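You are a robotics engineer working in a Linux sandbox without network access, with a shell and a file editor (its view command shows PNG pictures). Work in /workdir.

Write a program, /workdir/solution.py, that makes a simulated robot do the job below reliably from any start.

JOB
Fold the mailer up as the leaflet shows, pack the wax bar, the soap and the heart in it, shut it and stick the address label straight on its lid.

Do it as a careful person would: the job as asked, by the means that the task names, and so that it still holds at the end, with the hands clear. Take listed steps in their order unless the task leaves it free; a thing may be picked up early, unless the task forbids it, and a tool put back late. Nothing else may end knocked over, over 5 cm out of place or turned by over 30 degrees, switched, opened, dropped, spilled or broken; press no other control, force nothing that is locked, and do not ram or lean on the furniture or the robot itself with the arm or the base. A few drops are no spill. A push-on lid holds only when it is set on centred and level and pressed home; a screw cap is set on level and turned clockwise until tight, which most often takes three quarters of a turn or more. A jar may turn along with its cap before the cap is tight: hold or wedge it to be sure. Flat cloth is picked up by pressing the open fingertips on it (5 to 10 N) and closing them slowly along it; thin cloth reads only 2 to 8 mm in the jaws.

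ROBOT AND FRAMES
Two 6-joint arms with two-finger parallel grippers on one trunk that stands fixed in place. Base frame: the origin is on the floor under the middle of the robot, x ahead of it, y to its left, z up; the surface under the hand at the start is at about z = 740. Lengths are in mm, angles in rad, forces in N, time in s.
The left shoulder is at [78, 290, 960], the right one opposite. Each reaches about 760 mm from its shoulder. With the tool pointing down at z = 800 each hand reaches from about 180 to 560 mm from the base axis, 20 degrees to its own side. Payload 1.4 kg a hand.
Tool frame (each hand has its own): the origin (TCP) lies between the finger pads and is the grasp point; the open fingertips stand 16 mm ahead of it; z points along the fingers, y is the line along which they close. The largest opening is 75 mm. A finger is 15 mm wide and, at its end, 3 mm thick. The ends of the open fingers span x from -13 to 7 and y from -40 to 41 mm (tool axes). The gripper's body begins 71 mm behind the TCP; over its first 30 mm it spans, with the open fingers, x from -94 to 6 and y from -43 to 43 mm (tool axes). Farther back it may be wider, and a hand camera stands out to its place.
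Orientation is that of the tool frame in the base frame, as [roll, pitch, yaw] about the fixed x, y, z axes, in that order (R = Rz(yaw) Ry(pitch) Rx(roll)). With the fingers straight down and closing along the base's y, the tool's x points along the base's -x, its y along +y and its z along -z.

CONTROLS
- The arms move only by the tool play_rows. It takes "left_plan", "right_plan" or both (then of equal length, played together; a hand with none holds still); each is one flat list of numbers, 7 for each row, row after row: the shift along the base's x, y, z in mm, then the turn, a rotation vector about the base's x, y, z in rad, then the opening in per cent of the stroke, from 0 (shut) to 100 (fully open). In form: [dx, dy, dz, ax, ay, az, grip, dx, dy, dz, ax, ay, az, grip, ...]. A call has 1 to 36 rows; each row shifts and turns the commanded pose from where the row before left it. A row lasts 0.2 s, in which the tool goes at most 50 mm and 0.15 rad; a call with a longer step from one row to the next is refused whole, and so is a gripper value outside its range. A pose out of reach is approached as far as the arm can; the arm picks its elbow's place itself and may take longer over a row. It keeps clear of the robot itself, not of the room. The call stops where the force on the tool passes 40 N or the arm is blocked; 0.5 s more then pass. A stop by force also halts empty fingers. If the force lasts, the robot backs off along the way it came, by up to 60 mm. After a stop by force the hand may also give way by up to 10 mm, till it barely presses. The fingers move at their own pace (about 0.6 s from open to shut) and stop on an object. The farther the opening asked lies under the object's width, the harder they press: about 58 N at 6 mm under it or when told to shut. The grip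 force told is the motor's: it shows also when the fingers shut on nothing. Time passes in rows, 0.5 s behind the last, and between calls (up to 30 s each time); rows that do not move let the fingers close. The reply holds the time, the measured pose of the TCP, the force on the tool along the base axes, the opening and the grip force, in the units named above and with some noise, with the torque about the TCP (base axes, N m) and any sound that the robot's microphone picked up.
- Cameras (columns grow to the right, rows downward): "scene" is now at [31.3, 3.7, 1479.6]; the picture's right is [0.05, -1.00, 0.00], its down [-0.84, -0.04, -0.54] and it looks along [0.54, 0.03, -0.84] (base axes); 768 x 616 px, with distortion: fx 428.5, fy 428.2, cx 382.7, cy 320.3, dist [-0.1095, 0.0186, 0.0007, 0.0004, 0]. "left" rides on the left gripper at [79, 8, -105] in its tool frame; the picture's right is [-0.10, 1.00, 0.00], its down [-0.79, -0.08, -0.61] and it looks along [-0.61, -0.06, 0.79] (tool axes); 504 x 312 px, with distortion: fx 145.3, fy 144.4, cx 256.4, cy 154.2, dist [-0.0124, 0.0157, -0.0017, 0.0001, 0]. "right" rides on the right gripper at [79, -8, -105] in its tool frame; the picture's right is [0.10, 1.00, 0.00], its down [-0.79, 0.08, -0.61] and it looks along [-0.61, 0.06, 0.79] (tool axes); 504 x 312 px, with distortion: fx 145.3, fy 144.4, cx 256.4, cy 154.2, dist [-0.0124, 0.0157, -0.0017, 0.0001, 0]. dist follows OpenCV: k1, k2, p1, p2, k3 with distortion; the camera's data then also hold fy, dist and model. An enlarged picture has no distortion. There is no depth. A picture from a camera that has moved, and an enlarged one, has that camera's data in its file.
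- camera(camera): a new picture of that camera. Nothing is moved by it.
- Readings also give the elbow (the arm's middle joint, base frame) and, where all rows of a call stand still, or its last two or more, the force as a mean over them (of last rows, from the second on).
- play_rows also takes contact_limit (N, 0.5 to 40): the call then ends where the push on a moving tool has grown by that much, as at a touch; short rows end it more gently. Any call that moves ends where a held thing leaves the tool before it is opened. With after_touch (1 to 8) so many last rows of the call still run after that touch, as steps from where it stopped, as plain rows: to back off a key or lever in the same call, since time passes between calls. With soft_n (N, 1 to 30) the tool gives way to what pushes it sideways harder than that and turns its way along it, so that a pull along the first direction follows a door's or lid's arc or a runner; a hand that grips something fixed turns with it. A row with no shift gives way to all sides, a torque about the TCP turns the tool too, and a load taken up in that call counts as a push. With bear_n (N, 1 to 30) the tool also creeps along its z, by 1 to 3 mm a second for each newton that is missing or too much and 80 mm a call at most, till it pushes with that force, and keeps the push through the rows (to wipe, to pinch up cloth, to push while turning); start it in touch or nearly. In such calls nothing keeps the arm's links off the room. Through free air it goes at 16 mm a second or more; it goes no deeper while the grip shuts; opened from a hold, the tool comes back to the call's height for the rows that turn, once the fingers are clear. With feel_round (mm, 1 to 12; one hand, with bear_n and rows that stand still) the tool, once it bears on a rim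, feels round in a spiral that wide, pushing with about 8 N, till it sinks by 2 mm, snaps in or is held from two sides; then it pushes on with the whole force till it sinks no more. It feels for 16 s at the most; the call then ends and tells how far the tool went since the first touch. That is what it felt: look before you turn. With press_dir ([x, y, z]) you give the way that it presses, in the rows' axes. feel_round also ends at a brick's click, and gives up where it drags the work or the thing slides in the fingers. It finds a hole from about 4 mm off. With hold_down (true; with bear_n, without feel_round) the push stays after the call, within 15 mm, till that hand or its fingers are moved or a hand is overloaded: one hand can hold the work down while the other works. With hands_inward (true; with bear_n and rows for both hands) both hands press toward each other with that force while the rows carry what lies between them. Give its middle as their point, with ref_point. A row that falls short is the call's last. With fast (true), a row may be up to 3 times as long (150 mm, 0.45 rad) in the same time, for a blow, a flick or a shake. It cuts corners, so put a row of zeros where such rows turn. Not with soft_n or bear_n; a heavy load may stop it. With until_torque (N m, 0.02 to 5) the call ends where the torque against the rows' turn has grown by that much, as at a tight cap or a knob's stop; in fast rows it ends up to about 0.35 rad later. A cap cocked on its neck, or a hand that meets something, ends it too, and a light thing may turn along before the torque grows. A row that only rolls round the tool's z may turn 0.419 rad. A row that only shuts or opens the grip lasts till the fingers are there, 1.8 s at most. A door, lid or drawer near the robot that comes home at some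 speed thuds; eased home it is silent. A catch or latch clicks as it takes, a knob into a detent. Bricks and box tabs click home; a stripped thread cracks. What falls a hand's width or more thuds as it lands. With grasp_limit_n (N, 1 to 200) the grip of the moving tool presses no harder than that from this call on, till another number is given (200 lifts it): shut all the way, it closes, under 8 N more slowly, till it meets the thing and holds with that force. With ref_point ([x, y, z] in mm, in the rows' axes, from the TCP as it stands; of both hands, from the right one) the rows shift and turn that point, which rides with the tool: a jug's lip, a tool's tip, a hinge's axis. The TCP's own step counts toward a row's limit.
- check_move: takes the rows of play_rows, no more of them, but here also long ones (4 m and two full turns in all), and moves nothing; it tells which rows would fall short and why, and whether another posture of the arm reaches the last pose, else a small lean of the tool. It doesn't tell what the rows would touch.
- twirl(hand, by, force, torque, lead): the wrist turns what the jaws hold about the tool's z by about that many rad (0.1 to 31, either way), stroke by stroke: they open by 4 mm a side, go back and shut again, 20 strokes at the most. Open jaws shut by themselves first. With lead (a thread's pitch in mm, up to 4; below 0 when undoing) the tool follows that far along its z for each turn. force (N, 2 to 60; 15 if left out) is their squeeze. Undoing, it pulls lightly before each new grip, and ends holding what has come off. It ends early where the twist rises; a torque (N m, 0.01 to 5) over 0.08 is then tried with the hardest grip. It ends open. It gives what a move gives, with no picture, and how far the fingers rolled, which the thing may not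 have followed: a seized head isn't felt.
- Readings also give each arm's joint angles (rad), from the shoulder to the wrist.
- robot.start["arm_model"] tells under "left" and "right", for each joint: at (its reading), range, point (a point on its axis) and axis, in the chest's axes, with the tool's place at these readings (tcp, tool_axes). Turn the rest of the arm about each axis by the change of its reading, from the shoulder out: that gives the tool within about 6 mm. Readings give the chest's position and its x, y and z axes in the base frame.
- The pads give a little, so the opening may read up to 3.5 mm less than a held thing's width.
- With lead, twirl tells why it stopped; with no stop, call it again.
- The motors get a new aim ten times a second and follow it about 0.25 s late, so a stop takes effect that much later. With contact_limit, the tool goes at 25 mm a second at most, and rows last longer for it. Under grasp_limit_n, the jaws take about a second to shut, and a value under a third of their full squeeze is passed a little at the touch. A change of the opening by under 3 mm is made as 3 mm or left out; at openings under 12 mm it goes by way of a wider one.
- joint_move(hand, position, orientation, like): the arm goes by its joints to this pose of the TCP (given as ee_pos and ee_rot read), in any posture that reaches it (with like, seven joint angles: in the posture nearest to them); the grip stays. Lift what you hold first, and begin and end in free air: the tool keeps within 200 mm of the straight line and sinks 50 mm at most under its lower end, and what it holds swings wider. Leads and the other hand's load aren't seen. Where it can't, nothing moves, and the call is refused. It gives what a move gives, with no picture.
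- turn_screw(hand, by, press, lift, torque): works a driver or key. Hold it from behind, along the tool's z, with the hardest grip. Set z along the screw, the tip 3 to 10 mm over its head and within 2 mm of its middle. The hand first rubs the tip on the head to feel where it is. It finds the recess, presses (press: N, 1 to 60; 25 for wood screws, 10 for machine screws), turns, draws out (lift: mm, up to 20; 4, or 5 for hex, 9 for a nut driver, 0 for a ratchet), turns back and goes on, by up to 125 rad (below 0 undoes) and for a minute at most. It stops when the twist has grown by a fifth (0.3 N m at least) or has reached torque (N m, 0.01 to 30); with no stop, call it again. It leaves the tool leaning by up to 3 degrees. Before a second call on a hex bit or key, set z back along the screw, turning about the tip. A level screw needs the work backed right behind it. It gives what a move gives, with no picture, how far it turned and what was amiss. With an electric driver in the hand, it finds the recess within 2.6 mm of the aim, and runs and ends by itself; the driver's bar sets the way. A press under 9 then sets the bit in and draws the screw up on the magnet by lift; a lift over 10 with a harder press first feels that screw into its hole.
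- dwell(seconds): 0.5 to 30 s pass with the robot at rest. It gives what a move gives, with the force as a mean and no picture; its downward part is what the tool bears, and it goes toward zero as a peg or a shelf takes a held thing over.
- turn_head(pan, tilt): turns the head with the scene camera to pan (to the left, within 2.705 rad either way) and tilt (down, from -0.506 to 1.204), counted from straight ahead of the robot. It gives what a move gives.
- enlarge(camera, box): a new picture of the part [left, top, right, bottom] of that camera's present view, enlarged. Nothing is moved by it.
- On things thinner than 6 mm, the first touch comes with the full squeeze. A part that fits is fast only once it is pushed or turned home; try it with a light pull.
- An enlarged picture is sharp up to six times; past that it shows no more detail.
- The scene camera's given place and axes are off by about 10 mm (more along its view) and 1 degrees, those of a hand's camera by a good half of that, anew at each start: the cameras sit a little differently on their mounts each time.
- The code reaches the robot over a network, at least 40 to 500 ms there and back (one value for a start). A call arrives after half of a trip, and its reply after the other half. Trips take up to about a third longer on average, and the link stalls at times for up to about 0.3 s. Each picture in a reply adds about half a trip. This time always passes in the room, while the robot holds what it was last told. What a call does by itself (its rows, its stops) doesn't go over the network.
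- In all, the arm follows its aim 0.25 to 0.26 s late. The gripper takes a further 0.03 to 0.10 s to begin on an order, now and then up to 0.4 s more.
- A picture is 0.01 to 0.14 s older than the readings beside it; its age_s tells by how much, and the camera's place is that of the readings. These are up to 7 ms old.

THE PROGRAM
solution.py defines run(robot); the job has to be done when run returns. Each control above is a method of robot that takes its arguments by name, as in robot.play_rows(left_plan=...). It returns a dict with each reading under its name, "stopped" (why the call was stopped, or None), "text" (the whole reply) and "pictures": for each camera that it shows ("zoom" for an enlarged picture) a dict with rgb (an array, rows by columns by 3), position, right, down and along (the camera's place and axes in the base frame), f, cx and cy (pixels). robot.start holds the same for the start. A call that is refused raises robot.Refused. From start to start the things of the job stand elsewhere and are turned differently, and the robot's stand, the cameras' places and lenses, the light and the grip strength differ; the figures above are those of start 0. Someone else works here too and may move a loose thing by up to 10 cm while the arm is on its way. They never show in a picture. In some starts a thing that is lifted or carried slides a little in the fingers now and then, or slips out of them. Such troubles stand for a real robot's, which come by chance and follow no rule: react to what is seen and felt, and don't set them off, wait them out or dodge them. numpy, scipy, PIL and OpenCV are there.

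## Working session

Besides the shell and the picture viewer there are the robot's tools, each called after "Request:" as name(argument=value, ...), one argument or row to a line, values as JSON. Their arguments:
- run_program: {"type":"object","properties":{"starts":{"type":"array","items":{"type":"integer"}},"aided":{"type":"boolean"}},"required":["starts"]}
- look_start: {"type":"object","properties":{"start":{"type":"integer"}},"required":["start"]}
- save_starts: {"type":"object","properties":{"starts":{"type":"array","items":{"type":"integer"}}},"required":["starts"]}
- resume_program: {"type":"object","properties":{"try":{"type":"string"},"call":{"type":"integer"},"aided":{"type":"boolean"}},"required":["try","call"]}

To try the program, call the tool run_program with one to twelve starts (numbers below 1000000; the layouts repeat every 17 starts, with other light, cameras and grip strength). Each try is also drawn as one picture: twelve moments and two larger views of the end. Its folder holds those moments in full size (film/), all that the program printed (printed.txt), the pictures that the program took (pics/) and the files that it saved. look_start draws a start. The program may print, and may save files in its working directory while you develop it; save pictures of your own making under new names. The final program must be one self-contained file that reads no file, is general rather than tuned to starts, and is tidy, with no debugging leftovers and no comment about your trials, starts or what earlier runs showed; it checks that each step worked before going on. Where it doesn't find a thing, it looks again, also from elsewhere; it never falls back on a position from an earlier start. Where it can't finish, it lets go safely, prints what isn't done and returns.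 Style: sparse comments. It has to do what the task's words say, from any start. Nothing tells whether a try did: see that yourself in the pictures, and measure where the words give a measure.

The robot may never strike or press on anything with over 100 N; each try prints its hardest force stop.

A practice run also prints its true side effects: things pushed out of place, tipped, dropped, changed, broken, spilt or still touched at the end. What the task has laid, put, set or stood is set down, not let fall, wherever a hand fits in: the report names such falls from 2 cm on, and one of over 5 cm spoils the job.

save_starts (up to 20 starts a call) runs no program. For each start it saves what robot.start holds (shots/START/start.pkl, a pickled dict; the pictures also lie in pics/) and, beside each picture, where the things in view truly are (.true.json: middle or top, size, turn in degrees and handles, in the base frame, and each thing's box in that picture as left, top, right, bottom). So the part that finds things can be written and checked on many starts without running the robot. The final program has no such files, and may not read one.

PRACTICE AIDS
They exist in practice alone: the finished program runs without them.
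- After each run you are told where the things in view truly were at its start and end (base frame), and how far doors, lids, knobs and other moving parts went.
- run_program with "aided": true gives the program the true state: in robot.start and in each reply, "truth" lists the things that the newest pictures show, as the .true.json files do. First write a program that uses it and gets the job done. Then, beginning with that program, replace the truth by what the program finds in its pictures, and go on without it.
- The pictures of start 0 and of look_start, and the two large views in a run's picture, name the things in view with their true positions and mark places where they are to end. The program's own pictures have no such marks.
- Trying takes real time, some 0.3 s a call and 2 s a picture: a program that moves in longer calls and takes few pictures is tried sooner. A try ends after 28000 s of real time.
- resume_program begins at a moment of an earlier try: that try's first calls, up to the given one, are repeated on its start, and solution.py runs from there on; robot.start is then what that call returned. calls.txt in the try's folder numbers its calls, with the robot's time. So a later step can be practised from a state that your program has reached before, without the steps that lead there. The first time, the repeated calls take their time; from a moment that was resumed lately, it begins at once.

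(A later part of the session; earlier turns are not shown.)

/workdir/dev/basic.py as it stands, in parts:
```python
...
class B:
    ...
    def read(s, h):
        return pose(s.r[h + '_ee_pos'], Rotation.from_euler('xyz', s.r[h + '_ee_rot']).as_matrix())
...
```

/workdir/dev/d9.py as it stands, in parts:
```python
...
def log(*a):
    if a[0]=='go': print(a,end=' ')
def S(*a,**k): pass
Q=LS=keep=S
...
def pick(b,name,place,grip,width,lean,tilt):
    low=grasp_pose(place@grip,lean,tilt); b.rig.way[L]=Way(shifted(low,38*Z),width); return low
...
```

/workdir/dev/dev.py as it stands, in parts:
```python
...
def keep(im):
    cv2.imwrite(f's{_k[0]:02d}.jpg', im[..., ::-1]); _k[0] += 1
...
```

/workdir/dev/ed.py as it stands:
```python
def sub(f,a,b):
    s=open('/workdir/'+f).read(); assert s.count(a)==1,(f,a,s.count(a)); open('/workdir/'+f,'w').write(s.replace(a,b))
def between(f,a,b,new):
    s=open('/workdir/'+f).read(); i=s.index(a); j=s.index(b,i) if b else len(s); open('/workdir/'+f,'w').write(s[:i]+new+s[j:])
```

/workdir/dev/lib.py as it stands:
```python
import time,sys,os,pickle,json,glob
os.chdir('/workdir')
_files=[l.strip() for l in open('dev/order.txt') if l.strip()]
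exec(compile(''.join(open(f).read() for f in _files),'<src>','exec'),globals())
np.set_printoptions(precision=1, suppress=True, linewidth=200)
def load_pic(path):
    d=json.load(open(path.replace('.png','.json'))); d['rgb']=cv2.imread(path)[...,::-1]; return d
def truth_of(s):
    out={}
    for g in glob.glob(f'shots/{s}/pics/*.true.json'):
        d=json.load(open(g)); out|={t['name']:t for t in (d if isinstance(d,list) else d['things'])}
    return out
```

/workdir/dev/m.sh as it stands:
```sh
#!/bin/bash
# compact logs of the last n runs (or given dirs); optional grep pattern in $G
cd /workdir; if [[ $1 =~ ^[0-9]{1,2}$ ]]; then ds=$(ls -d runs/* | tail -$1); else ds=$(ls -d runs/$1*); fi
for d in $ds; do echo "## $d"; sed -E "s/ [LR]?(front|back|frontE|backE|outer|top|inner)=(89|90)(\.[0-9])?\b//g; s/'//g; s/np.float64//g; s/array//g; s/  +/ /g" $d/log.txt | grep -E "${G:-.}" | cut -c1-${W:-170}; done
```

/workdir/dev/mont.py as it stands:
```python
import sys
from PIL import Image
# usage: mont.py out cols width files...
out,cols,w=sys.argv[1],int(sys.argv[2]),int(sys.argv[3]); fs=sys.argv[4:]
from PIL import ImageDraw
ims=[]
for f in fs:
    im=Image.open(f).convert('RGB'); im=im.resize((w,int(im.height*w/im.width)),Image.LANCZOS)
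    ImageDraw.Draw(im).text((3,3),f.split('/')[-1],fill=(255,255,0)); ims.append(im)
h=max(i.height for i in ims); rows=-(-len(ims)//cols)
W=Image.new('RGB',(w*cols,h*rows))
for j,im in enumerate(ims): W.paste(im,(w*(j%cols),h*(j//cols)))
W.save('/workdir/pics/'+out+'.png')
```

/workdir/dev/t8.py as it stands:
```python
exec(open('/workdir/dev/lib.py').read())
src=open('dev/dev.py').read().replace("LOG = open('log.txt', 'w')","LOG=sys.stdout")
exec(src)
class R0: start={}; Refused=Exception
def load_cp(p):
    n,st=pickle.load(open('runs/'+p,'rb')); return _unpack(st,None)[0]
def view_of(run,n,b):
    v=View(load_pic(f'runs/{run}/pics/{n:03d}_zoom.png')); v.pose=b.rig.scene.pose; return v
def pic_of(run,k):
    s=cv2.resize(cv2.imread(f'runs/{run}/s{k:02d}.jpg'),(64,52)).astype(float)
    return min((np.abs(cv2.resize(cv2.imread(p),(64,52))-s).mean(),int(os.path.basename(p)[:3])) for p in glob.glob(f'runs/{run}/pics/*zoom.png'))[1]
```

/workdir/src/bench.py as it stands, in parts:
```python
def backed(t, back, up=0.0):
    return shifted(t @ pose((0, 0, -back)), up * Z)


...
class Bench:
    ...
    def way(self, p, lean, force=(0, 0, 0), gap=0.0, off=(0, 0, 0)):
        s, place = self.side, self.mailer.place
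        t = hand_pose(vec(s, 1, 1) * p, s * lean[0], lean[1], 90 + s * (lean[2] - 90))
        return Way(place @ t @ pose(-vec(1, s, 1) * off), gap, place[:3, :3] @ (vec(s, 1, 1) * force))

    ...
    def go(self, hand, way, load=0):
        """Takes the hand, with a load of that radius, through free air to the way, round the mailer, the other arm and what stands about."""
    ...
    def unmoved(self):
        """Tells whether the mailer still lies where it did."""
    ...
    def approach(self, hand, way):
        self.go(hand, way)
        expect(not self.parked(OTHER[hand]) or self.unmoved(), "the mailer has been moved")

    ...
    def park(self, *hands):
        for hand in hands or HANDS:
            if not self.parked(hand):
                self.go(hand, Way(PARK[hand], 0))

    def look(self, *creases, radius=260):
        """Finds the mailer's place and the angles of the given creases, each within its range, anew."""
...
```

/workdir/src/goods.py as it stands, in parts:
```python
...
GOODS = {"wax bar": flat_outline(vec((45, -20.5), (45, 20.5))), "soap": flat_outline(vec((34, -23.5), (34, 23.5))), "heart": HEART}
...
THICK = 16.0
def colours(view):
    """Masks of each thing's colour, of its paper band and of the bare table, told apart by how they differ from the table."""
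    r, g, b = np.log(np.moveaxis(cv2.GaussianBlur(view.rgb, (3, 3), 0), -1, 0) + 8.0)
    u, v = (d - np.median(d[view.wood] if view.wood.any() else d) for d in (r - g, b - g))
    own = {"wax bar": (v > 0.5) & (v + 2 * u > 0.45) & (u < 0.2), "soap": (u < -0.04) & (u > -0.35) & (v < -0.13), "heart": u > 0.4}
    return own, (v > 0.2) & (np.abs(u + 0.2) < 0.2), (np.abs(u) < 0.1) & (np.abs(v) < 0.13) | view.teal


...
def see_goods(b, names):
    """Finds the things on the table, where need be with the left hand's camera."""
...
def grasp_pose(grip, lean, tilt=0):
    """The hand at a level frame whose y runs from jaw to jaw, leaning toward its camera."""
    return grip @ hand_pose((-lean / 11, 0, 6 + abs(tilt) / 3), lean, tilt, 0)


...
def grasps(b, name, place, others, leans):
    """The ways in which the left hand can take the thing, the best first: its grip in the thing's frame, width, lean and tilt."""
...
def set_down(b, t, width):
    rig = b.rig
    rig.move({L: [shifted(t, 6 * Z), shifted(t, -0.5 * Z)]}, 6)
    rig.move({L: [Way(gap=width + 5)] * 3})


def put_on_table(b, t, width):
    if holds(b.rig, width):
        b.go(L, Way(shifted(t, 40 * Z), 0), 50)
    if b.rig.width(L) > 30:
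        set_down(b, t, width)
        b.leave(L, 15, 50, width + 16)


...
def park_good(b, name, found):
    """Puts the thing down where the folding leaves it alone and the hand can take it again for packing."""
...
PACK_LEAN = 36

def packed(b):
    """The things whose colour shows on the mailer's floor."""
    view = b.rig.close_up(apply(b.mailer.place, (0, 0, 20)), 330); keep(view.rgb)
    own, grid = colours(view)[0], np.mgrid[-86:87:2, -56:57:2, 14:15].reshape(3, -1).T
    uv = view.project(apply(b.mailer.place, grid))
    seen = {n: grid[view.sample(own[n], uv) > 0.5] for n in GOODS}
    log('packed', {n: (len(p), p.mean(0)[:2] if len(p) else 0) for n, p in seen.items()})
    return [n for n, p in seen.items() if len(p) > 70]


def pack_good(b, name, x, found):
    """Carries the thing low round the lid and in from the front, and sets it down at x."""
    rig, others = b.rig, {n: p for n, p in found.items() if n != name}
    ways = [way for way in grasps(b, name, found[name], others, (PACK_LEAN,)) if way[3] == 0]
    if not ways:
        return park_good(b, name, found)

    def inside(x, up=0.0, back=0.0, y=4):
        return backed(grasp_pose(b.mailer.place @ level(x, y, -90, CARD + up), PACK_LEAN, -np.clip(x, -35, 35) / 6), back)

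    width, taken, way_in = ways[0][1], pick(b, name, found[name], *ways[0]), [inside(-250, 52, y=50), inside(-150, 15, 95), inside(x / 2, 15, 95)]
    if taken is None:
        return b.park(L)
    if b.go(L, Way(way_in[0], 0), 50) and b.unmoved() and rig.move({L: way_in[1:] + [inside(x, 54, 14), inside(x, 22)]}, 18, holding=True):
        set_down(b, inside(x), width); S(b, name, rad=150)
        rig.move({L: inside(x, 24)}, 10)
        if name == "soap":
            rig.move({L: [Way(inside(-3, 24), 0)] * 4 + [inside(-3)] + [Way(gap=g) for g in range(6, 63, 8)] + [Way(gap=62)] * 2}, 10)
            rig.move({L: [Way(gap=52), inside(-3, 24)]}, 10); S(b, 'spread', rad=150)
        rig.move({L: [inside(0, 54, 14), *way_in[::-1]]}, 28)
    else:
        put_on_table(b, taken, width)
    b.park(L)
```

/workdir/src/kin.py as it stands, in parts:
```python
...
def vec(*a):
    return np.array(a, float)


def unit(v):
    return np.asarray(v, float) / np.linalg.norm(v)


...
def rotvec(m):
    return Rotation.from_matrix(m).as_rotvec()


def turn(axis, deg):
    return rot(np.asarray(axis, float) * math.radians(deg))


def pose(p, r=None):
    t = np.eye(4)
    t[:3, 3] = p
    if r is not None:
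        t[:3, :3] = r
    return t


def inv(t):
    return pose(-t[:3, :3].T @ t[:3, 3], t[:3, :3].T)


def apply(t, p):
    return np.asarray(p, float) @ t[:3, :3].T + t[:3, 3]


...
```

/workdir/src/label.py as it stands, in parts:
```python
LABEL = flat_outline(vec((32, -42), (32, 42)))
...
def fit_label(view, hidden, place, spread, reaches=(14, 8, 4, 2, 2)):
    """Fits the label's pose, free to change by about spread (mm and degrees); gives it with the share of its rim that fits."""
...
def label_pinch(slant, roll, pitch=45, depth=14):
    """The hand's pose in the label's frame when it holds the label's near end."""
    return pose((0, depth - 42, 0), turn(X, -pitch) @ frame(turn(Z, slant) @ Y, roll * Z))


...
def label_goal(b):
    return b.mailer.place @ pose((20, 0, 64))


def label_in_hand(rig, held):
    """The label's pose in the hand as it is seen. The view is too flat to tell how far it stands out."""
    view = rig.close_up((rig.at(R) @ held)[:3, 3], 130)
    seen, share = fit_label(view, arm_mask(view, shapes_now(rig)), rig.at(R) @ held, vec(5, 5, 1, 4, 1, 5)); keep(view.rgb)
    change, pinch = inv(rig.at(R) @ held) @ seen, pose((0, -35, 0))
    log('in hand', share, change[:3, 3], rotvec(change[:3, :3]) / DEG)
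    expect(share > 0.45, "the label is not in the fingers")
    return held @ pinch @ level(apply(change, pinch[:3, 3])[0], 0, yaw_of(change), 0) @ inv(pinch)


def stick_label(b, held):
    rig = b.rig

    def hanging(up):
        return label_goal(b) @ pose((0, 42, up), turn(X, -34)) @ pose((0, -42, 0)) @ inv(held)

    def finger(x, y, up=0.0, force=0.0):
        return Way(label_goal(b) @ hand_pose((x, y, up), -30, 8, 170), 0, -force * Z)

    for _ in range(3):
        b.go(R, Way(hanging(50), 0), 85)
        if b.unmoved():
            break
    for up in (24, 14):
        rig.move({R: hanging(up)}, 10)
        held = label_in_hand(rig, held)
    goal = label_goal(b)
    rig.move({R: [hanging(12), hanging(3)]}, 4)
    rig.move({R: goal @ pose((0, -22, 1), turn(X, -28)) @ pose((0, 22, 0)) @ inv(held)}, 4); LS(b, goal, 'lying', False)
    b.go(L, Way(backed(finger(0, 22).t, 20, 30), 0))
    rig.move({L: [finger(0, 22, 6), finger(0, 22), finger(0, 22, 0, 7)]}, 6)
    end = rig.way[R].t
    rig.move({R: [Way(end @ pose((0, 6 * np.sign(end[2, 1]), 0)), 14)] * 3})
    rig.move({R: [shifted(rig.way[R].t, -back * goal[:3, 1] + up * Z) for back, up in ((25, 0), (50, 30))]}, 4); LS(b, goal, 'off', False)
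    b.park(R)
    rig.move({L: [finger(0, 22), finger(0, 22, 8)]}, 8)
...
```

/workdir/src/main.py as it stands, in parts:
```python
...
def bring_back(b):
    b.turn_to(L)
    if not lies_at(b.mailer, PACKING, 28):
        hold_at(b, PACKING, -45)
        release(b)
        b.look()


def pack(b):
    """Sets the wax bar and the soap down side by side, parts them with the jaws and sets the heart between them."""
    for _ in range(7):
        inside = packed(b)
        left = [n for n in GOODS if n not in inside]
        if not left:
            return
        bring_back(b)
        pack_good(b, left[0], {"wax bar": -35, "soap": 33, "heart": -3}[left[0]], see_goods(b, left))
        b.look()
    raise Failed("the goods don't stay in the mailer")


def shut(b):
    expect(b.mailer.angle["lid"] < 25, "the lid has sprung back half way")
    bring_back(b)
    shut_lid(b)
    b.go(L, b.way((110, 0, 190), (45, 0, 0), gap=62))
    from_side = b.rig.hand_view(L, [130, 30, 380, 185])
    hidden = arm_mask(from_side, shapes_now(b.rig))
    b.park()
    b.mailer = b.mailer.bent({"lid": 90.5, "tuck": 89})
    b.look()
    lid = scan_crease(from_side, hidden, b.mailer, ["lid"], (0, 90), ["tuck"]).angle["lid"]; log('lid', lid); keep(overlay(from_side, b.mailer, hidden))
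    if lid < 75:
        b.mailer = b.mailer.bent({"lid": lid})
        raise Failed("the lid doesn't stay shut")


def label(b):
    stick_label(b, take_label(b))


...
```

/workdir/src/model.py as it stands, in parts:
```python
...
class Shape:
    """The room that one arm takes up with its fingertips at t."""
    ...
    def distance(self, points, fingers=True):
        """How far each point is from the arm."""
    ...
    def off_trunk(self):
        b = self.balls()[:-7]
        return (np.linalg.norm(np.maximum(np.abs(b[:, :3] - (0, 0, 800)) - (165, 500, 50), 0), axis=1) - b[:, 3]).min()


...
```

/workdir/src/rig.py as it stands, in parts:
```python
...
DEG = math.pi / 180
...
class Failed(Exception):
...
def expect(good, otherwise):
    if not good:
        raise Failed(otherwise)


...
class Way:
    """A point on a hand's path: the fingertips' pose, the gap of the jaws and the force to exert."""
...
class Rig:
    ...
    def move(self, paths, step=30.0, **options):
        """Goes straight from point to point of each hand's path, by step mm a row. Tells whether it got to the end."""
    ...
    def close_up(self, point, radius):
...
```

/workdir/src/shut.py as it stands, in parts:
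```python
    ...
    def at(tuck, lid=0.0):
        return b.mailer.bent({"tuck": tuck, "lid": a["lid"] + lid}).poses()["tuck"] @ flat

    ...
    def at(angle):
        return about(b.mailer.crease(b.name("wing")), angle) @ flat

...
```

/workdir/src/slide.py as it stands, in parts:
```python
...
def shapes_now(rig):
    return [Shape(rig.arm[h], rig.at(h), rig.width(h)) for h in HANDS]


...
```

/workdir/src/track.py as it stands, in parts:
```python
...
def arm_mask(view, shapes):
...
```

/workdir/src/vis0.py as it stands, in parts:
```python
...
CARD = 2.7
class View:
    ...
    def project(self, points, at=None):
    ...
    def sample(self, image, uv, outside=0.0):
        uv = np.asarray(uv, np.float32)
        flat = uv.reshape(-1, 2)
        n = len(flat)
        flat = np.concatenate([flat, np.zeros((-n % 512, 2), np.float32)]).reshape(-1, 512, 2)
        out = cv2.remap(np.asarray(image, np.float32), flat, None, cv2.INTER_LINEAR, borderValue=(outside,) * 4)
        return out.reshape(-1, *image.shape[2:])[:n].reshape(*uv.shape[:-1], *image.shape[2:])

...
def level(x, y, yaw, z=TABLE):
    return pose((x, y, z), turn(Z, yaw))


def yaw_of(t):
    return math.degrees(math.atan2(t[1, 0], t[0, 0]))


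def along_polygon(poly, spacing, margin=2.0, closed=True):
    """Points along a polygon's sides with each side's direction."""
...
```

Request:
run_program(
  starts=[18],
  aided=true,
)

```text
start 18: the program ran to its end; ended at 1163 s after 596 calls; force stops 0; side effects: none; picture: runs/075_start18/film.png
truly, at the start (base frame, mm): mailer middle [442.0, -37.0, 741.0], turned 147.0 degrees; wax bar middle [554.0, 331.0, 748.0], turned -63.0 degrees; mailer inside top [440.0, -41.0, 743.0], turned 147.0 degrees; soap middle [393.0, 353.0, 748.0], turned 103.0 degrees; heart middle [680.0, 166.0, 748.0], turned -176.0 degrees; address label middle [445.0, -344.0, 815.0], turned -123.0 degrees; mailer right front ear middle [390.0, 104.0, 741.0], turned to -0.0 degrees (shut 90.0, open 0.0); mailer right inner wall middle [276.0, 72.0, 741.0], turned to -0.0 degrees (shut 90.0, open 0.0); mailer right wall top middle [304.0, 53.0, 741.0], turned to -0.0 degrees (shut 90.0, open 0.0); mailer right outer wall middle [334.0, 34.0, 741.0], turned to -0.0 degrees (shut 90.0, open 0.0); mailer front wall middle [492.0, 38.0, 741.0], turned to 0.0 degrees (shut 90.0, open 0.0); label feeder middle [479.0, -367.0, 777.0], turned -123.0 degrees; mailer right back ear middle [292.0, -45.0, 741.0], turned to 0.0 degrees (shut 90.0, open 0.0); mailer tuck flap middle [297.0, -259.0, 741.0], turned to -0.0 degrees (shut 90.0, open 0.0); mailer left lid wing middle [436.0, -248.0, 741.0], turned to 0.0 degrees (shut 90.0, open 0.0); mailer back wall middle [393.0, -113.0, 741.0], turned to -0.0 degrees (shut 90.0, open 0.0)
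truly, at the end (base frame, mm): mailer middle [426.0, 44.0, 741.0], turned -61.0 degrees; wax bar middle [405.0, 82.0, 751.0], turned 31.0 degrees; mailer inside top [429.0, 46.0, 743.0], turned -61.0 degrees; heart middle [419.0, 41.0, 767.0], turned -64.0 degrees; address label middle [438.0, 24.0, 804.0], turned -60.0 degrees; label feeder middle [479.0, -367.0, 777.0], turned -123.0 degrees; mailer left wall top middle [379.0, 127.0, 804.0], turned to 91.0 degrees (shut 90.0, open 0.0); mailer left outer wall middle [377.0, 130.0, 773.0], turned to 89.6 degrees (shut 90.0, open 0.0); mailer left back ear middle [407.0, 143.0, 771.0], turned to 89.5 degrees (shut 90.0, open 0.0); mailer left inner wall middle [381.0, 124.0, 773.0], turned to 88.3 degrees (shut 90.0, open 0.0); mailer left lid wing middle [383.0, 120.0, 779.0], turned to 89.1 degrees (shut 90.0, open 0.0); mailer left front ear middle [350.0, 111.0, 772.0], turned to 89.5 degrees (shut 90.0, open 0.0)
truly, parts that move: mailer right front ear turns from 90 (shut) to 0 (open) degrees: -0 at the start, -3 to 162.7 on the way, 89.5 at the end; mailer right inner wall turns from 90 (shut) to 0 (open) degrees: -0 at the start, -0 to 103.9 on the way, 87.3 at the end; mailer right wall top turns from 90 (shut) to 0 (open) degrees: -0 at the start, -0 to 99.5 on the way, 92.1 at the end; mailer right outer wall turns from 90 (shut) to 0 (open) degrees: -0 at the start, -0 to 90.4 on the way, 89.6 at the end; mailer front wall turns from 90 (shut) to 0 (open) degrees: 0 at the start, 0 to 136 on the way, 89.2 at the end; mailer right back ear turns from 90 (shut) to 0 (open) degrees: 0 at the start, -20.3 to 157.4 on the way, 89.5 at the end; mailer tuck flap turns from 90 (shut) to 0 (open) degrees: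 -0 at the start, -0.8 to 118.8 on the way, 88.4 at the end; mailer left lid wing turns from 90 (shut) to 0 (open) degrees: 0 at the start, 0 to 153.3 on the way, 89.1 at the end
```

```bash
cd /workdir; G='====|RETRY|FAILED|STOP|label|packed|CHECK|park|lid [0-9]|in hand|on lid|wedged|led |plan|pick|TEXT' W=200 dev/m.sh 075; grep -n "snap" runs/075_start18/log.txt | tail -8 | cut -c1-80; ls runs/075_start18/s*.jpg | tail -1
```

```text
## runs/075_start18
CHECKPOINT survey call 45 t 74.6 cpu 5
==== 0 moving the goods aside
park soap (47, 15, 0) [560. 450. 740.] 0
park heart (45, 35, 8) [370. 462. 740.] 0
CHECKPOINT 0 call 70 t 126.0 cpu 7
==== 1 raising the back wall
plan [438.0 -36.2 147.0] -> [514.2 60.3 147.0] [135. -45.] [ 0. 210.]
plan [513.7 58.5 143.5] -> [531.8 3.5 70.0] [135. 75.] [-120. 75.]
plan [549.9 0.4 77.9] -> [488.0 -28.0 -0.0] [-30. 240.] [-135. -60.]
plan [532.1 -24.1 16.1] -> [423.0 -10.0 0.0] [ 0. 210.] [ -45. -105.]
plan [431.5 -10.1 5.9] -> [423.0 -10.0 0.0] [ 30. 210.] [ -30. -105.]
CHECKPOINT 1 call 116 t 228.7 cpu 11
==== 2 raising the front wall
CHECKPOINT 2 call 147 t 295.6 cpu 15
==== 3 folding the right ears
CHECKPOINT 3 call 194 t 388.6 cpu 19
==== 4 folding the left ears
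CHECKPOINT 4 call 241 t 478.9 cpu 22
==== 5 rolling the left wall
 TEXT 298 heard: click, click
CHECKPOINT 5 call 323 t 627.6 cpu 31
==== 6 rolling the right wall
 TEXT 371 heard: click, click
CHECKPOINT 6 call 395 t 754.0 cpu 38
==== 7 folding the tuck
CHECKPOINT 7 call 415 t 800.8 cpu 39
==== 8 folding the right wing
CHECKPOINT 8 call 444 t 861.1 cpu 41
==== 9 folding the left wing
CHECKPOINT 9 call 478 t 937.7 cpu 44
==== 10 packing the goods
packed {wax bar: (0, 0), soap: (0, 0), heart: (0, 0)}
packed {wax bar: (467, ([-36.4, 4.3])), soap: (0, 0), heart: (0, 0)}
packed {wax bar: (505, ([-45. , 6.3])), soap: (549, ([31.9, 2.7])), heart: (0, 0)}
packed {wax bar: (508, ([-45. , 6.5])), soap: (481, ([35.4, 2.5])), heart: (387, ([1.8, 6.1]))}
CHECKPOINT 10 call 537 t 1046.0 cpu 48
==== 11 shutting the lid
543 wedged tuck flap=117 L[-10.9 27.5 157.2] e[-0.9 -9.6 2.1] f[ 0.6 1.7 -4.4] g38.5
545 led tuck flap=119 lid=69 Rlid wing=89 @=(426, 44, 741, -61, 0) L[-10.5 -33.3 82.1] e[-0.5 -1. -0.5] f[ 0.5 1.3 -2.8] g38.5
lid 86.16
CHECKPOINT 11 call 558 t 1084.7 cpu 50
==== 12 sticking the label on
label [ 442.2 -342.8 815. ] -123.29 0.88
label [ 439.4 -341. 817.3] -122.58 1.0
in hand 0.76 [ 4.7 31.9 -7.2] [-16.6 -1.6 -7. ]
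in hand 0.99 [-4.7 -2.6 0.3] [-6.7 -0.4 5.6]
CHECKPOINT 12 call 594 t 1160.9 cpu 53
==== 13 checking the label
on lid 0.79 [23.7 0.1 64. ] -0.29
CHECKPOINT 13 call 596 t 1160.9 cpu 54
178:493   snap 54  @=(422, 43, 741, -61, 0)
186:510   snap 60  
188:514   snap 61  
195:532   snap 67  
216:566   snap 74  
222:575   snap 78  
224:580   snap 79  @=(425, 44, 741, -61, 0)
228:594   snap 80  @=(426, 44, 741, -61, 0)
runs/075_start18/s81.jpg
```

View /workdir/runs/075_start18/film.png

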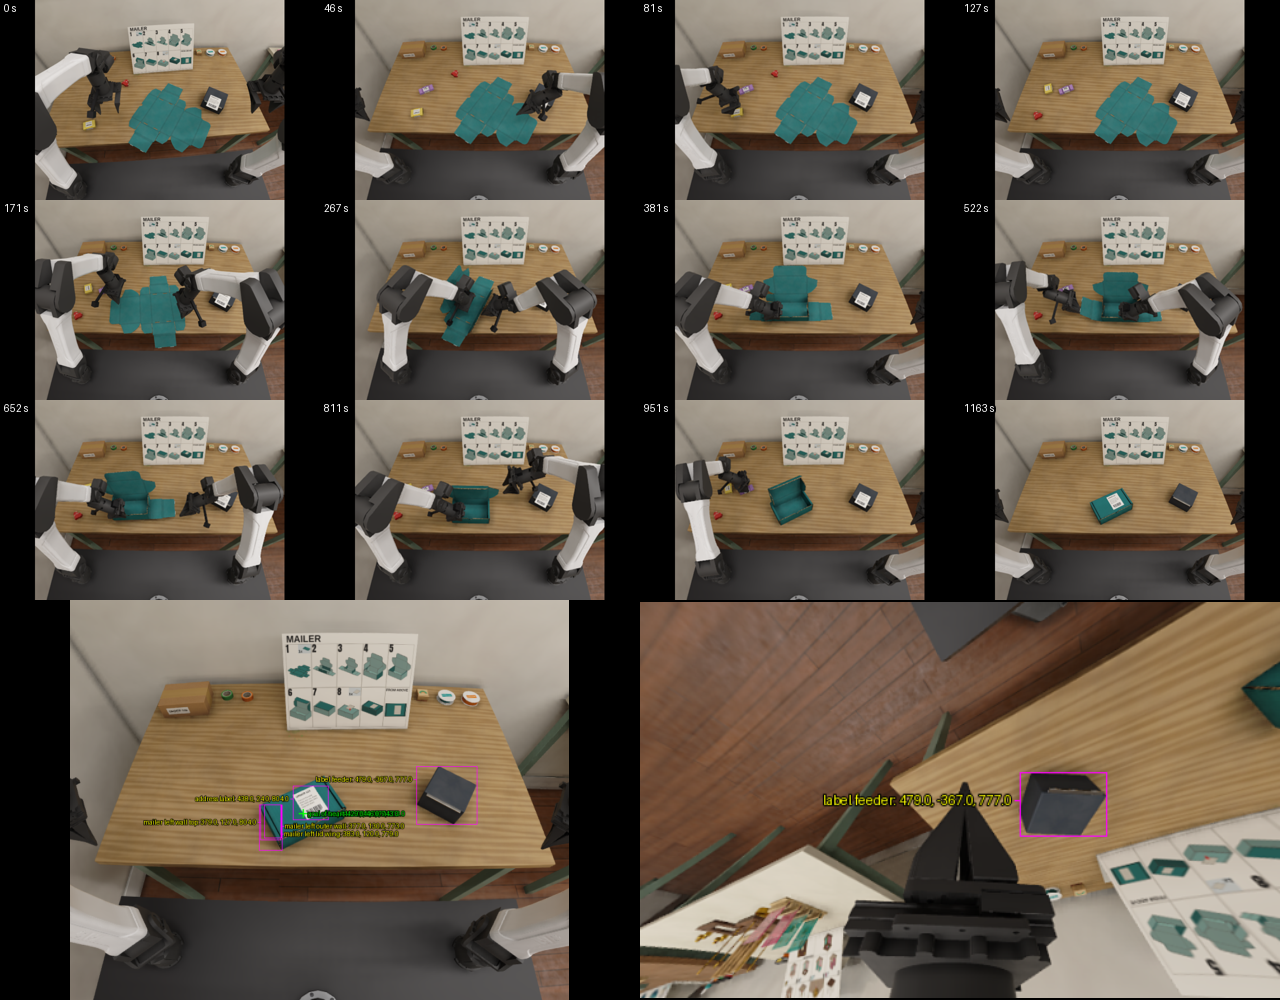

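```bash
cd /workdir; W=200 dev/m.sh 075 | sed -E 's/ [LR]?(outer|top|inner|frontE|backE|wing)=[0-9]+\.[0-9]//g' | awk '/==== 10/,/==== 11/' | grep -vE '^look|^go'; python3 dev/mont.py a 4 420 runs/075_start18/s{60,61,67,69,72,76,77,80}.jpg
```

```text
==== 10 packing the goods
packed {wax bar: (0, 0), soap: (0, 0), heart: (0, 0)}
492 wax bar L[-35.5 6.9 10. ] e[-0.5 -0.3 -0.1] f[ 0.2 0.2 -0.1] g46.1 R[ 342.5 -399.8 220.1] e[-0. -0.8 0.1] f[ 0. 0. -0.] g0.0
493 snap 54 @=(422, 43, 741, -61, 0)
packed {wax bar: (467, ([-36.4, 4.3])), soap: (0, 0), heart: (0, 0)}
509 soap L[33.1 6.1 10.1] e[ 0.1 -1.2 0.1] f[-0.1 0.4 -0.1] g52.6 R[ 341. -400.6 220.2] e[-0.4 -1.2 0.2] f[ 0.1 0. -0.1] g0.0
510 snap 60 
513 spread L[-4.7 9.7 32.6] e[-1.7 2.4 -0.2] f[ 0.1 -0.9 0.2] g53.3 R[ 340.9 -400.7 220.3] e[-0.5 -1.3 0.3] f[ 0. 0.1 -0.1] g0.0
514 snap 61 
packed {wax bar: (505, ([-45. , 6.3])), soap: (549, ([31.9, 2.7])), heart: (0, 0)}
531 heart L[-1.2 7.1 25.2] e[ 1.8 -0.2 16.8] f[ 1.7 3.4 -7. ] g56.2 R[ 341.2 -400.8 220.4] e[-0.6 -1.5 0.4] f[ 0. 0.1 -0.2] g0.0
532 snap 67 
packed {wax bar: (508, ([-45. , 6.5])), soap: (481, ([35.4, 2.5])), heart: (387, ([1.8, 6.1]))}
CHECKPOINT 10 call 537 t 1046.0 cpu 48
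==== 11 shutting the lid
```

View /workdir/pics/a.png

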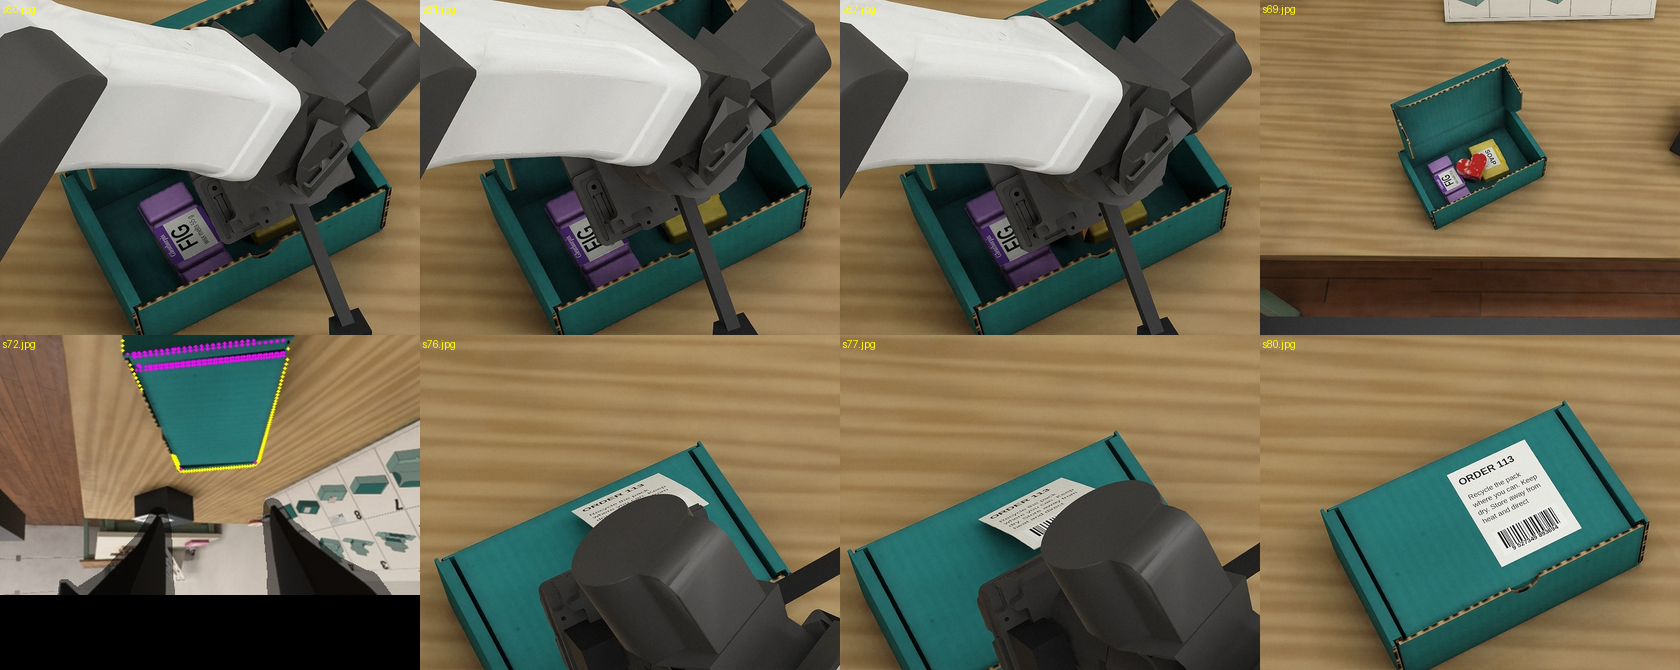

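```bash
cd /workdir; cat > dev/t10.py <<'E'
exec(open('/workdir/dev/t8.py').read())
run='075_start18'; b=load_cp(run+'/cp_11.pkl'); rig=b.rig
held=inv(label_pinch(0,-1,0,7))
def hanging(up): return label_goal(b) @ pose((0, 42, up), turn(X, -34)) @ pose((0, -42, 0)) @ inv(held)
ims=[]
for k,up in ((76,24),(77,14)):
    v=view_of(run,pic_of(run,k),b); t=hanging(up); hid=arm_mask(v,[Shape(rig.arm[R],t,0)])
    seen,share=fit_label(v,hid,t@held,vec(5,5,1,4,1,5)); ch=inv(t@held)@seen; print(share,ch[:3,3],rotvec(ch[:3,:3])/DEG)
    im=v.rgb.copy(); im[hid>.5]//=2
    for p,c in ((t@held,(255,0,0)),(seen,(0,255,0))): cv2.polylines(im,[np.int32(v.project(apply(p,np.column_stack([LABEL,0*LABEL[:,0]]))))],True,c,1)
    ims.append(im)
cv2.imwrite('pics/a.png',np.hstack(ims)[...,::-1])
E
python3 dev/t10.py; grep -n "lying\| off \[\| up \[" runs/075_start18/log.txt | cut -c1-200
```

```text
0.7571428571428571 [ 5.1 32.5 -7.1] [-16.8  -1.5  -6.8]
0.9863013698630136 [-2.5 -4.4  0.2] [-6.6 -0.1  5.9]
217:566 up [([439.0, -341.0, 879.0], -123.0, 50, [847.0, 911.0])] R[ -0.9 -25.8  88.3] e[-0.9  2.2 -1.7] f[-0.2 -2.2  1.8] g0.4
223:575 lying [([440.0, 25.0, 811.0], -60.0, 1, [804.0, 818.0])] R[  1.9 -31.9   8.7] e[0.9 1.7 1.6] f[-0.  -1.5  1.1] g0.4
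225:580 off [([438.0, 24.0, 805.0], -60.0, 2, [803.0, 806.0])] R[  1.7 -80.3  42.9] e[0.7 0.5 0.4] f[ 0.2 -0.9  0.5] g14.0
```

View /workdir/pics/a.png

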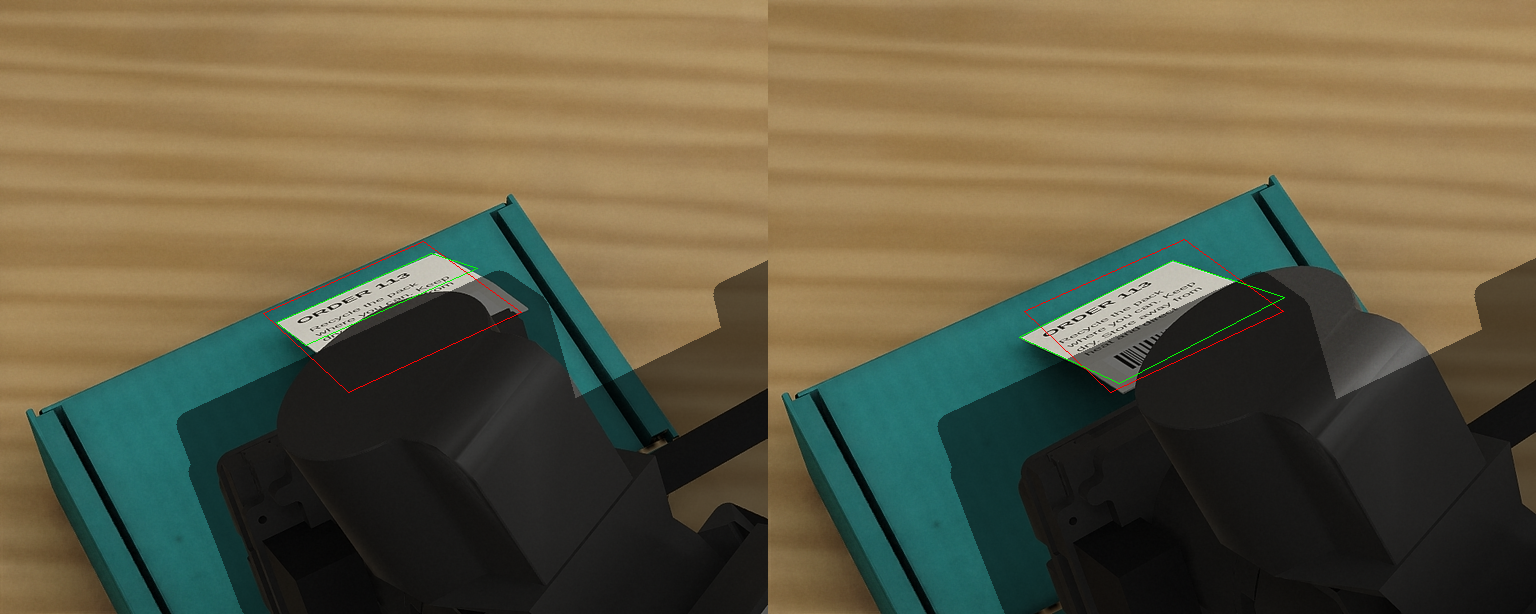

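```bash
cd /workdir; cat > dev/t11.py <<'E'
exec(open('/workdir/dev/t8.py').read())
run='075_start18'; b=load_cp(run+'/cp_11.pkl'); rig=b.rig
v=view_of(run,pic_of(run,73),b); print(v.w,v.f)
rim=np.column_stack([along_polygon(LABEL,4)[0],np.zeros(len(along_polygon(LABEL,4)[0]))])
dots=b.mailer.dots()[::4]
out=[]
for pitch,swing,dx,up in itertools.product((0,10,20),(0,20,40,60),(0,50),(70,110)):
    p=label_goal(b)@pose((dx,0,up),turn(Z,swing)@turn(X,-pitch)); res=[]
    for ch in ((0,1),(0,-1),(10,1)):
        s=Shape(rig.arm[R],p@label_pinch(*ch,0,7),0); hid=arm_mask(v,[s])
        res.append((round(s.room*100),round(min(s.off_trunk(),s.distance(dots).min())),round(100*(v.sample(hid,v.project(apply(p,rim)))<.5).mean())))
    face=p[:3,2]@unit(v.pose[:3,3]-p[:3,3])
    out.append((min(r[2] for r in res)*face if min(r[0] for r in res)>15 else 0,pitch,swing,dx,up,round(face,2),res))
for o in sorted(out,reverse=True)[:14]: print(o)
E
python3 dev/t11.py
```

```text
504 [346.8 346.8]
(np.float64(64.90058379518402), 10, 40, 50, 70, np.float64(0.77), [(50, 67, 84), (21, 67, 86), (32, 70, 84)])
(np.float64(64.6971715265154), 10, 40, 50, 110, np.float64(0.75), [(51, 100, 86), (21, 100, 87), (32, 102, 86)])
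(np.float64(63.82396959880356), 10, 40, 0, 110, np.float64(0.76), [(54, 81, 84), (27, 81, 87), (43, 80, 86)])
(np.float64(61.381553167949264), 10, 20, 0, 110, np.float64(0.73), [(30, 88, 86), (24, 77, 87), (37, 82, 84)])
(np.float64(60.49113172545378), 10, 20, 50, 110, np.float64(0.72), [(34, 98, 84), (22, 85, 87), (44, 98, 84)])
(np.float64(59.650681422519426), 10, 0, 0, 110, np.float64(0.71), [(24, 78, 86), (35, 71, 87), (23, 86, 84)])
(np.float64(58.444531547244196), 10, 0, 50, 110, np.float64(0.7), [(22, 86, 84), (28, 74, 87), (24, 97, 84)])
(np.float64(54.5351774661239), 20, 20, 0, 70, np.float64(0.65), [(56, 73, 84), (39, 76, 86), (65, 68, 84)])
(np.float64(53.54271029373047), 20, 20, 50, 70, np.float64(0.65), [(60, 77, 84), (32, 77, 86), (72, 76, 83)])
(np.float64(51.953329217892836), 20, 20, 0, 110, np.float64(0.63), [(60, 110, 86), (39, 113, 87), (70, 104, 83)])
(np.float64(51.58539513085897), 20, 20, 50, 110, np.float64(0.62), [(63, 114, 84), (32, 114, 86), (75, 113, 83)])
(np.float64(50.669271104512916), 20, 0, 0, 70, np.float64(0.61), [(48, 78, 84), (60, 76, 87), (47, 73, 83)])
(np.float64(49.732549452869115), 20, 0, 50, 70, np.float64(0.6), [(46, 77, 84), (53, 77, 86), (48, 75, 83)])
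(np.float64(49.17012111467145), 20, 0, 0, 110, np.float64(0.59), [(49, 116, 84), (60, 111, 87), (53, 109, 84)])
```

```bash
cd /workdir; python3 - <<'E'
s=open('dev/t11.py').read()
s=s.replace('pic_of(run,73)','pic_of(run,76)').replace('itertools.product((0,10,20),(0,20,40,60),(0,50),(70,110))','itertools.product((10,15,20,34),(0,15),(0,),(45,85))').replace('[:14]','[:20]')
open('dev/t11.py','w').write(s)
E
python3 dev/t11.py
```

```text
768 [2197.7 2197.7]
(np.float64(59.02814627817296), 15, 15, 0, 85, np.float64(0.69), [(37, 79, 87), (35, 75, 90), (43, 73, 86)])
(np.float64(57.21726535150402), 15, 0, 0, 85, np.float64(0.67), [(35, 80, 87), (46, 70, 89), (33, 79, 86)])
(np.float64(56.016067245542935), 20, 15, 0, 45, np.float64(0.65), [(40, 53, 87), (38, 53, 90), (48, 46, 86)])
(np.float64(54.11307107483409), 20, 15, 0, 85, np.float64(0.63), [(54, 89, 87), (44, 91, 89), (62, 82, 86)])
(np.float64(53.729332606898545), 20, 0, 0, 45, np.float64(0.62), [(37, 54, 87), (51, 54, 89), (35, 53, 86)])
(np.float64(51.72005647330158), 20, 0, 0, 85, np.float64(0.6), [(49, 93, 87), (60, 89, 89), (51, 87, 86)])
(np.float64(31.466411128329057), 34, 15, 0, 45, np.float64(0.47), [(69, 61, 81), (45, 61, 67), (75, 60, 83)])
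(np.float64(28.49572264199686), 34, 15, 0, 85, np.float64(0.45), [(69, 99, 81), (44, 99, 64), (75, 96, 83)])
(np.float64(23.86575290702703), 34, 0, 0, 45, np.float64(0.43), [(46, 62, 74), (68, 62, 56), (51, 59, 79)])
(np.float64(19.987568959133288), 34, 0, 0, 85, np.float64(0.4), [(46, 100, 71), (68, 100, 50), (51, 97, 80)])
(0, 15, 15, 0, 45, np.float64(0.71), [(18, 45, 87), (15, 38, 89), (26, 38, 86)])
(0, 15, 0, 0, 45, np.float64(0.69), [(15, 44, 87), (29, 33, 89), (14, 48, 86)])
(0, 10, 15, 0, 85, np.float64(0.74), [(15, 70, 89), (12, 50, 90), (21, 63, 86)])
(0, 10, 15, 0, 45, np.float64(0.76), [(-3, 39, 89), (-6, 14, 90), (5, 31, 86)])
(0, 10, 0, 0, 85, np.float64(0.72), [(11, 55, 89), (24, 46, 90), (11, 65, 86)])
(0, 10, 0, 0, 45, np.float64(0.74), [(-7, 22, 89), (8, 7, 90), (-7, 36, 86)])
```

```bash
cd /workdir; python3 - <<'E'
exec(open('dev/ed.py').read())
between('src/label.py','def label_in_hand(rig, held):','def stick_label','''def label_in_hand(rig, held):
    """The label's pose in the hand, with its shift and turn in the fingers as they are seen."""
    view, pinch = rig.close_up((rig.at(R) @ held)[:3, 3], 130), pose((0, -35, 0))
    drooping = rig.at(R) @ held @ pinch @ pose((0, 0, 0), turn(X, -7)) @ inv(pinch)
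    seen, share = fit_label(view, arm_mask(view, shapes_now(rig)), drooping, vec(5, 3, 1, 4, 1, 5), (20, 12, 6, 3, 2)); keep(view.rgb)
    change = inv(rig.at(R) @ held) @ seen
    log('in hand', share, change[:3, 3], rotvec(change[:3, :3]) / DEG)
    expect(share > 0.45, "the label is not in the fingers")
    return held @ pinch @ level(apply(change, pinch[:3, 3])[0], 0, yaw_of(change), 0) @ inv(pinch)


''')
between('src/label.py','    def hanging(up):','    def finger(','''    def hanging(up, pitch=34):
        return label_goal(b) @ pose((0, 42, up), turn(X, -pitch)) @ pose((0, -42, 0)) @ inv(held)

''')
between('src/label.py','        b.go(R, Way(hanging(50), 0), 85)','    goal = label_goal(b)','''        b.go(R, Way(hanging(90, 16), 0), 85)
        if b.unmoved():
            break
    for up in (80, 74):
        rig.move({R: hanging(up, 16)}, 10)
        held = label_in_hand(rig, held)
''')
sub('src/label.py','rig.move({R: [hanging(12), hanging(3)]}, 4)','rig.move({R: hanging(26)}, 14)\n    rig.move({R: [hanging(12), hanging(3)]}, 4)')
between('src/goods.py','def packed(b):',None,'''def packed(b):
    """The things whose colour shows on the mailer's floor, with how far to the right they lie."""
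    view = b.rig.close_up(apply(b.mailer.place, (0, 0, 20)), 330); keep(view.rgb)
    own, grid = colours(view)[0], np.mgrid[-86:87:2, -56:57:2, 14:15].reshape(3, -1).T
    uv = view.project(apply(b.mailer.place, grid))
    seen = {n: grid[view.sample(own[n], uv) > 0.5] for n in GOODS}
    log('packed', {n: (len(p), p.mean(0)[:2] if len(p) else 0) for n, p in seen.items()})
    return {n: p[:, 0].mean() for n, p in seen.items() if len(p) > 70}


def in_mailer(b, x, up=0.0, back=0.0, y=4):
    return backed(grasp_pose(b.mailer.place @ level(x, y, -90, CARD + up), PACK_LEAN, -np.clip(x, -35, 35) / 6), back)


def way_in(b, x):
    """Low round the lid and in from the front."""
    return [in_mailer(b, -250, 52, y=50), in_mailer(b, -150, 15, 95), in_mailer(b, x / 2, 15, 95), in_mailer(b, x, 54, 14), in_mailer(b, x, 24)]


def pack_good(b, name, x, found, up=0.0):
    rig, others = b.rig, {n: p for n, p in found.items() if n != name}
    ways = [way for way in grasps(b, name, found[name], others, (PACK_LEAN,)) if way[3] == 0]
    if not ways:
        return park_good(b, name, found)
    width, taken, path = ways[0][1], pick(b, name, found[name], *ways[0]), way_in(b, x)
    if taken is None:
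        return b.park(L)
    if b.go(L, Way(path[0], 0), 50) and b.unmoved() and rig.move({L: path[1:]}, 18, holding=True):
        set_down(b, in_mailer(b, x, up), width); S(b, name, rad=150)
        rig.move({L: path[-1]}, 10)
        rig.move({L: path[-2::-1]}, 28)
    else:
        put_on_table(b, taken, width)
    b.park(L)


def make_room(b, x):
    """Parts two packed things with the backs of the jaws."""
    rig, path = b.rig, way_in(b, x)
    b.approach(L, Way(path[0], 0))
    rig.move({L: path[1:]}, 28)
    rig.move({L: in_mailer(b, x, -1)}, 6); Q(b, 'between', (0, 0, 10))
    rig.move({L: [Way(in_mailer(b, x * (1 - s), -1), 66 * s) for s in np.linspace(0.1, 1, 10)] + [Way()] * 3}); S(b, 'spread', rad=150)
    rig.move({L: [Way(gap=54), in_mailer(b, 0, 24)]}, 10)
    rig.move({L: way_in(b, 0)[-2::-1]}, 28)
    b.park(L)
''')
between('src/main.py','def pack(b):','def shut(b):','''def pack(b):
    """Sets the wax bar and the soap down side by side, parts them and sets the heart between them, or else on them."""
    parted = 0
    for _ in range(10):
        inside = packed(b)
        left = [n for n in GOODS if n not in inside]
        if not left:
            return
        bring_back(b)
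        if left[0] != "heart":
            pack_good(b, left[0], {"wax bar": -35, "soap": 33}[left[0]], see_goods(b, left))
        else:
            low, high = inside["wax bar"] + 20.5, inside["soap"] - 23.5
            if high - low < 54 and parted < 2:
                make_room(b, (low + high) / 2)
                parted += 1
            else:
                pack_good(b, "heart", (low + high) / 2, see_goods(b, left), THICK * (high - low < 48))
        b.look()
    raise Failed("the goods don't stay in the mailer")


''')
E
cat dev/d7.py | head -30; cat dev/d9.py | head -30
```

```text
exec(open('/workdir/dev/dry.py').read())
def S(*a,**k): pass
Q=S
def log(*a): pass
F={f'{h} {e}':90 for h in HANDS for e in ('front ear','back ear','outer','top','inner')}|{'front':89,'back':89,'tuck':45,'lid':2}
for h,pl in ((R,level(390,50,-90)),(L,level(380,-45,-90))):
  for lean,most in ((57,75),(50,75),(42,75),(35,75),(42,90)):
    b=bench(pl,F|{OTHER[h]+' wing':88 if h==L else 0},quiet=2); b.turn_to(h); hold_front(b,-45); b.rig.worst={}; twist_wing(b,lean,most); print(h,lean,most,summary(b,'wing|L:front|R:front'))
  b.rig.worst={}; fold_wing(b); print(summary(b,'L:front|R:front'))
exec(open('/workdir/dev/dry.py').read())
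def log(*a):
    if a[0]=='go': print(a,end=' ')
def S(*a,**k): pass
Q=LS=keep=S
F={f'{h} {e}':90 for h in HANDS for e in ('front ear','back ear','outer','top','inner')}|{'front':89,'back':89,'tuck':45,'lid':0,'left wing':87,'right wing':87}
def pick(b,name,place,grip,width,lean,tilt):
    low=grasp_pose(place@grip,lean,tilt); b.rig.way[L]=Way(shifted(low,38*Z),width); return low
def label_in_hand(rig,held): return held
for X0 in (395,417):
    for name,x in (('wax bar',-35),('soap',33),('heart',-3)):
        b=bench(level(X0,45,-60),F,quiet=2); pack_good(b,name,x,{name:level(470,462,20)}); print(X0,name,summary(b))
    b=bench(level(X0,45,-60),F,quiet=2); b.turn_to(L); shut_lid(b); print('shut',summary(b,'lid|tuck'))
    for ch in ((0,1),(20,1),(-20,1),(0,-1)):
        b=bench(level(X0+7,45,-60),F|{'lid':90,'tuck':89},quiet=2); stick_label(b,inv(label_pinch(*ch,0,7))); print('label',ch,summary(b))
```

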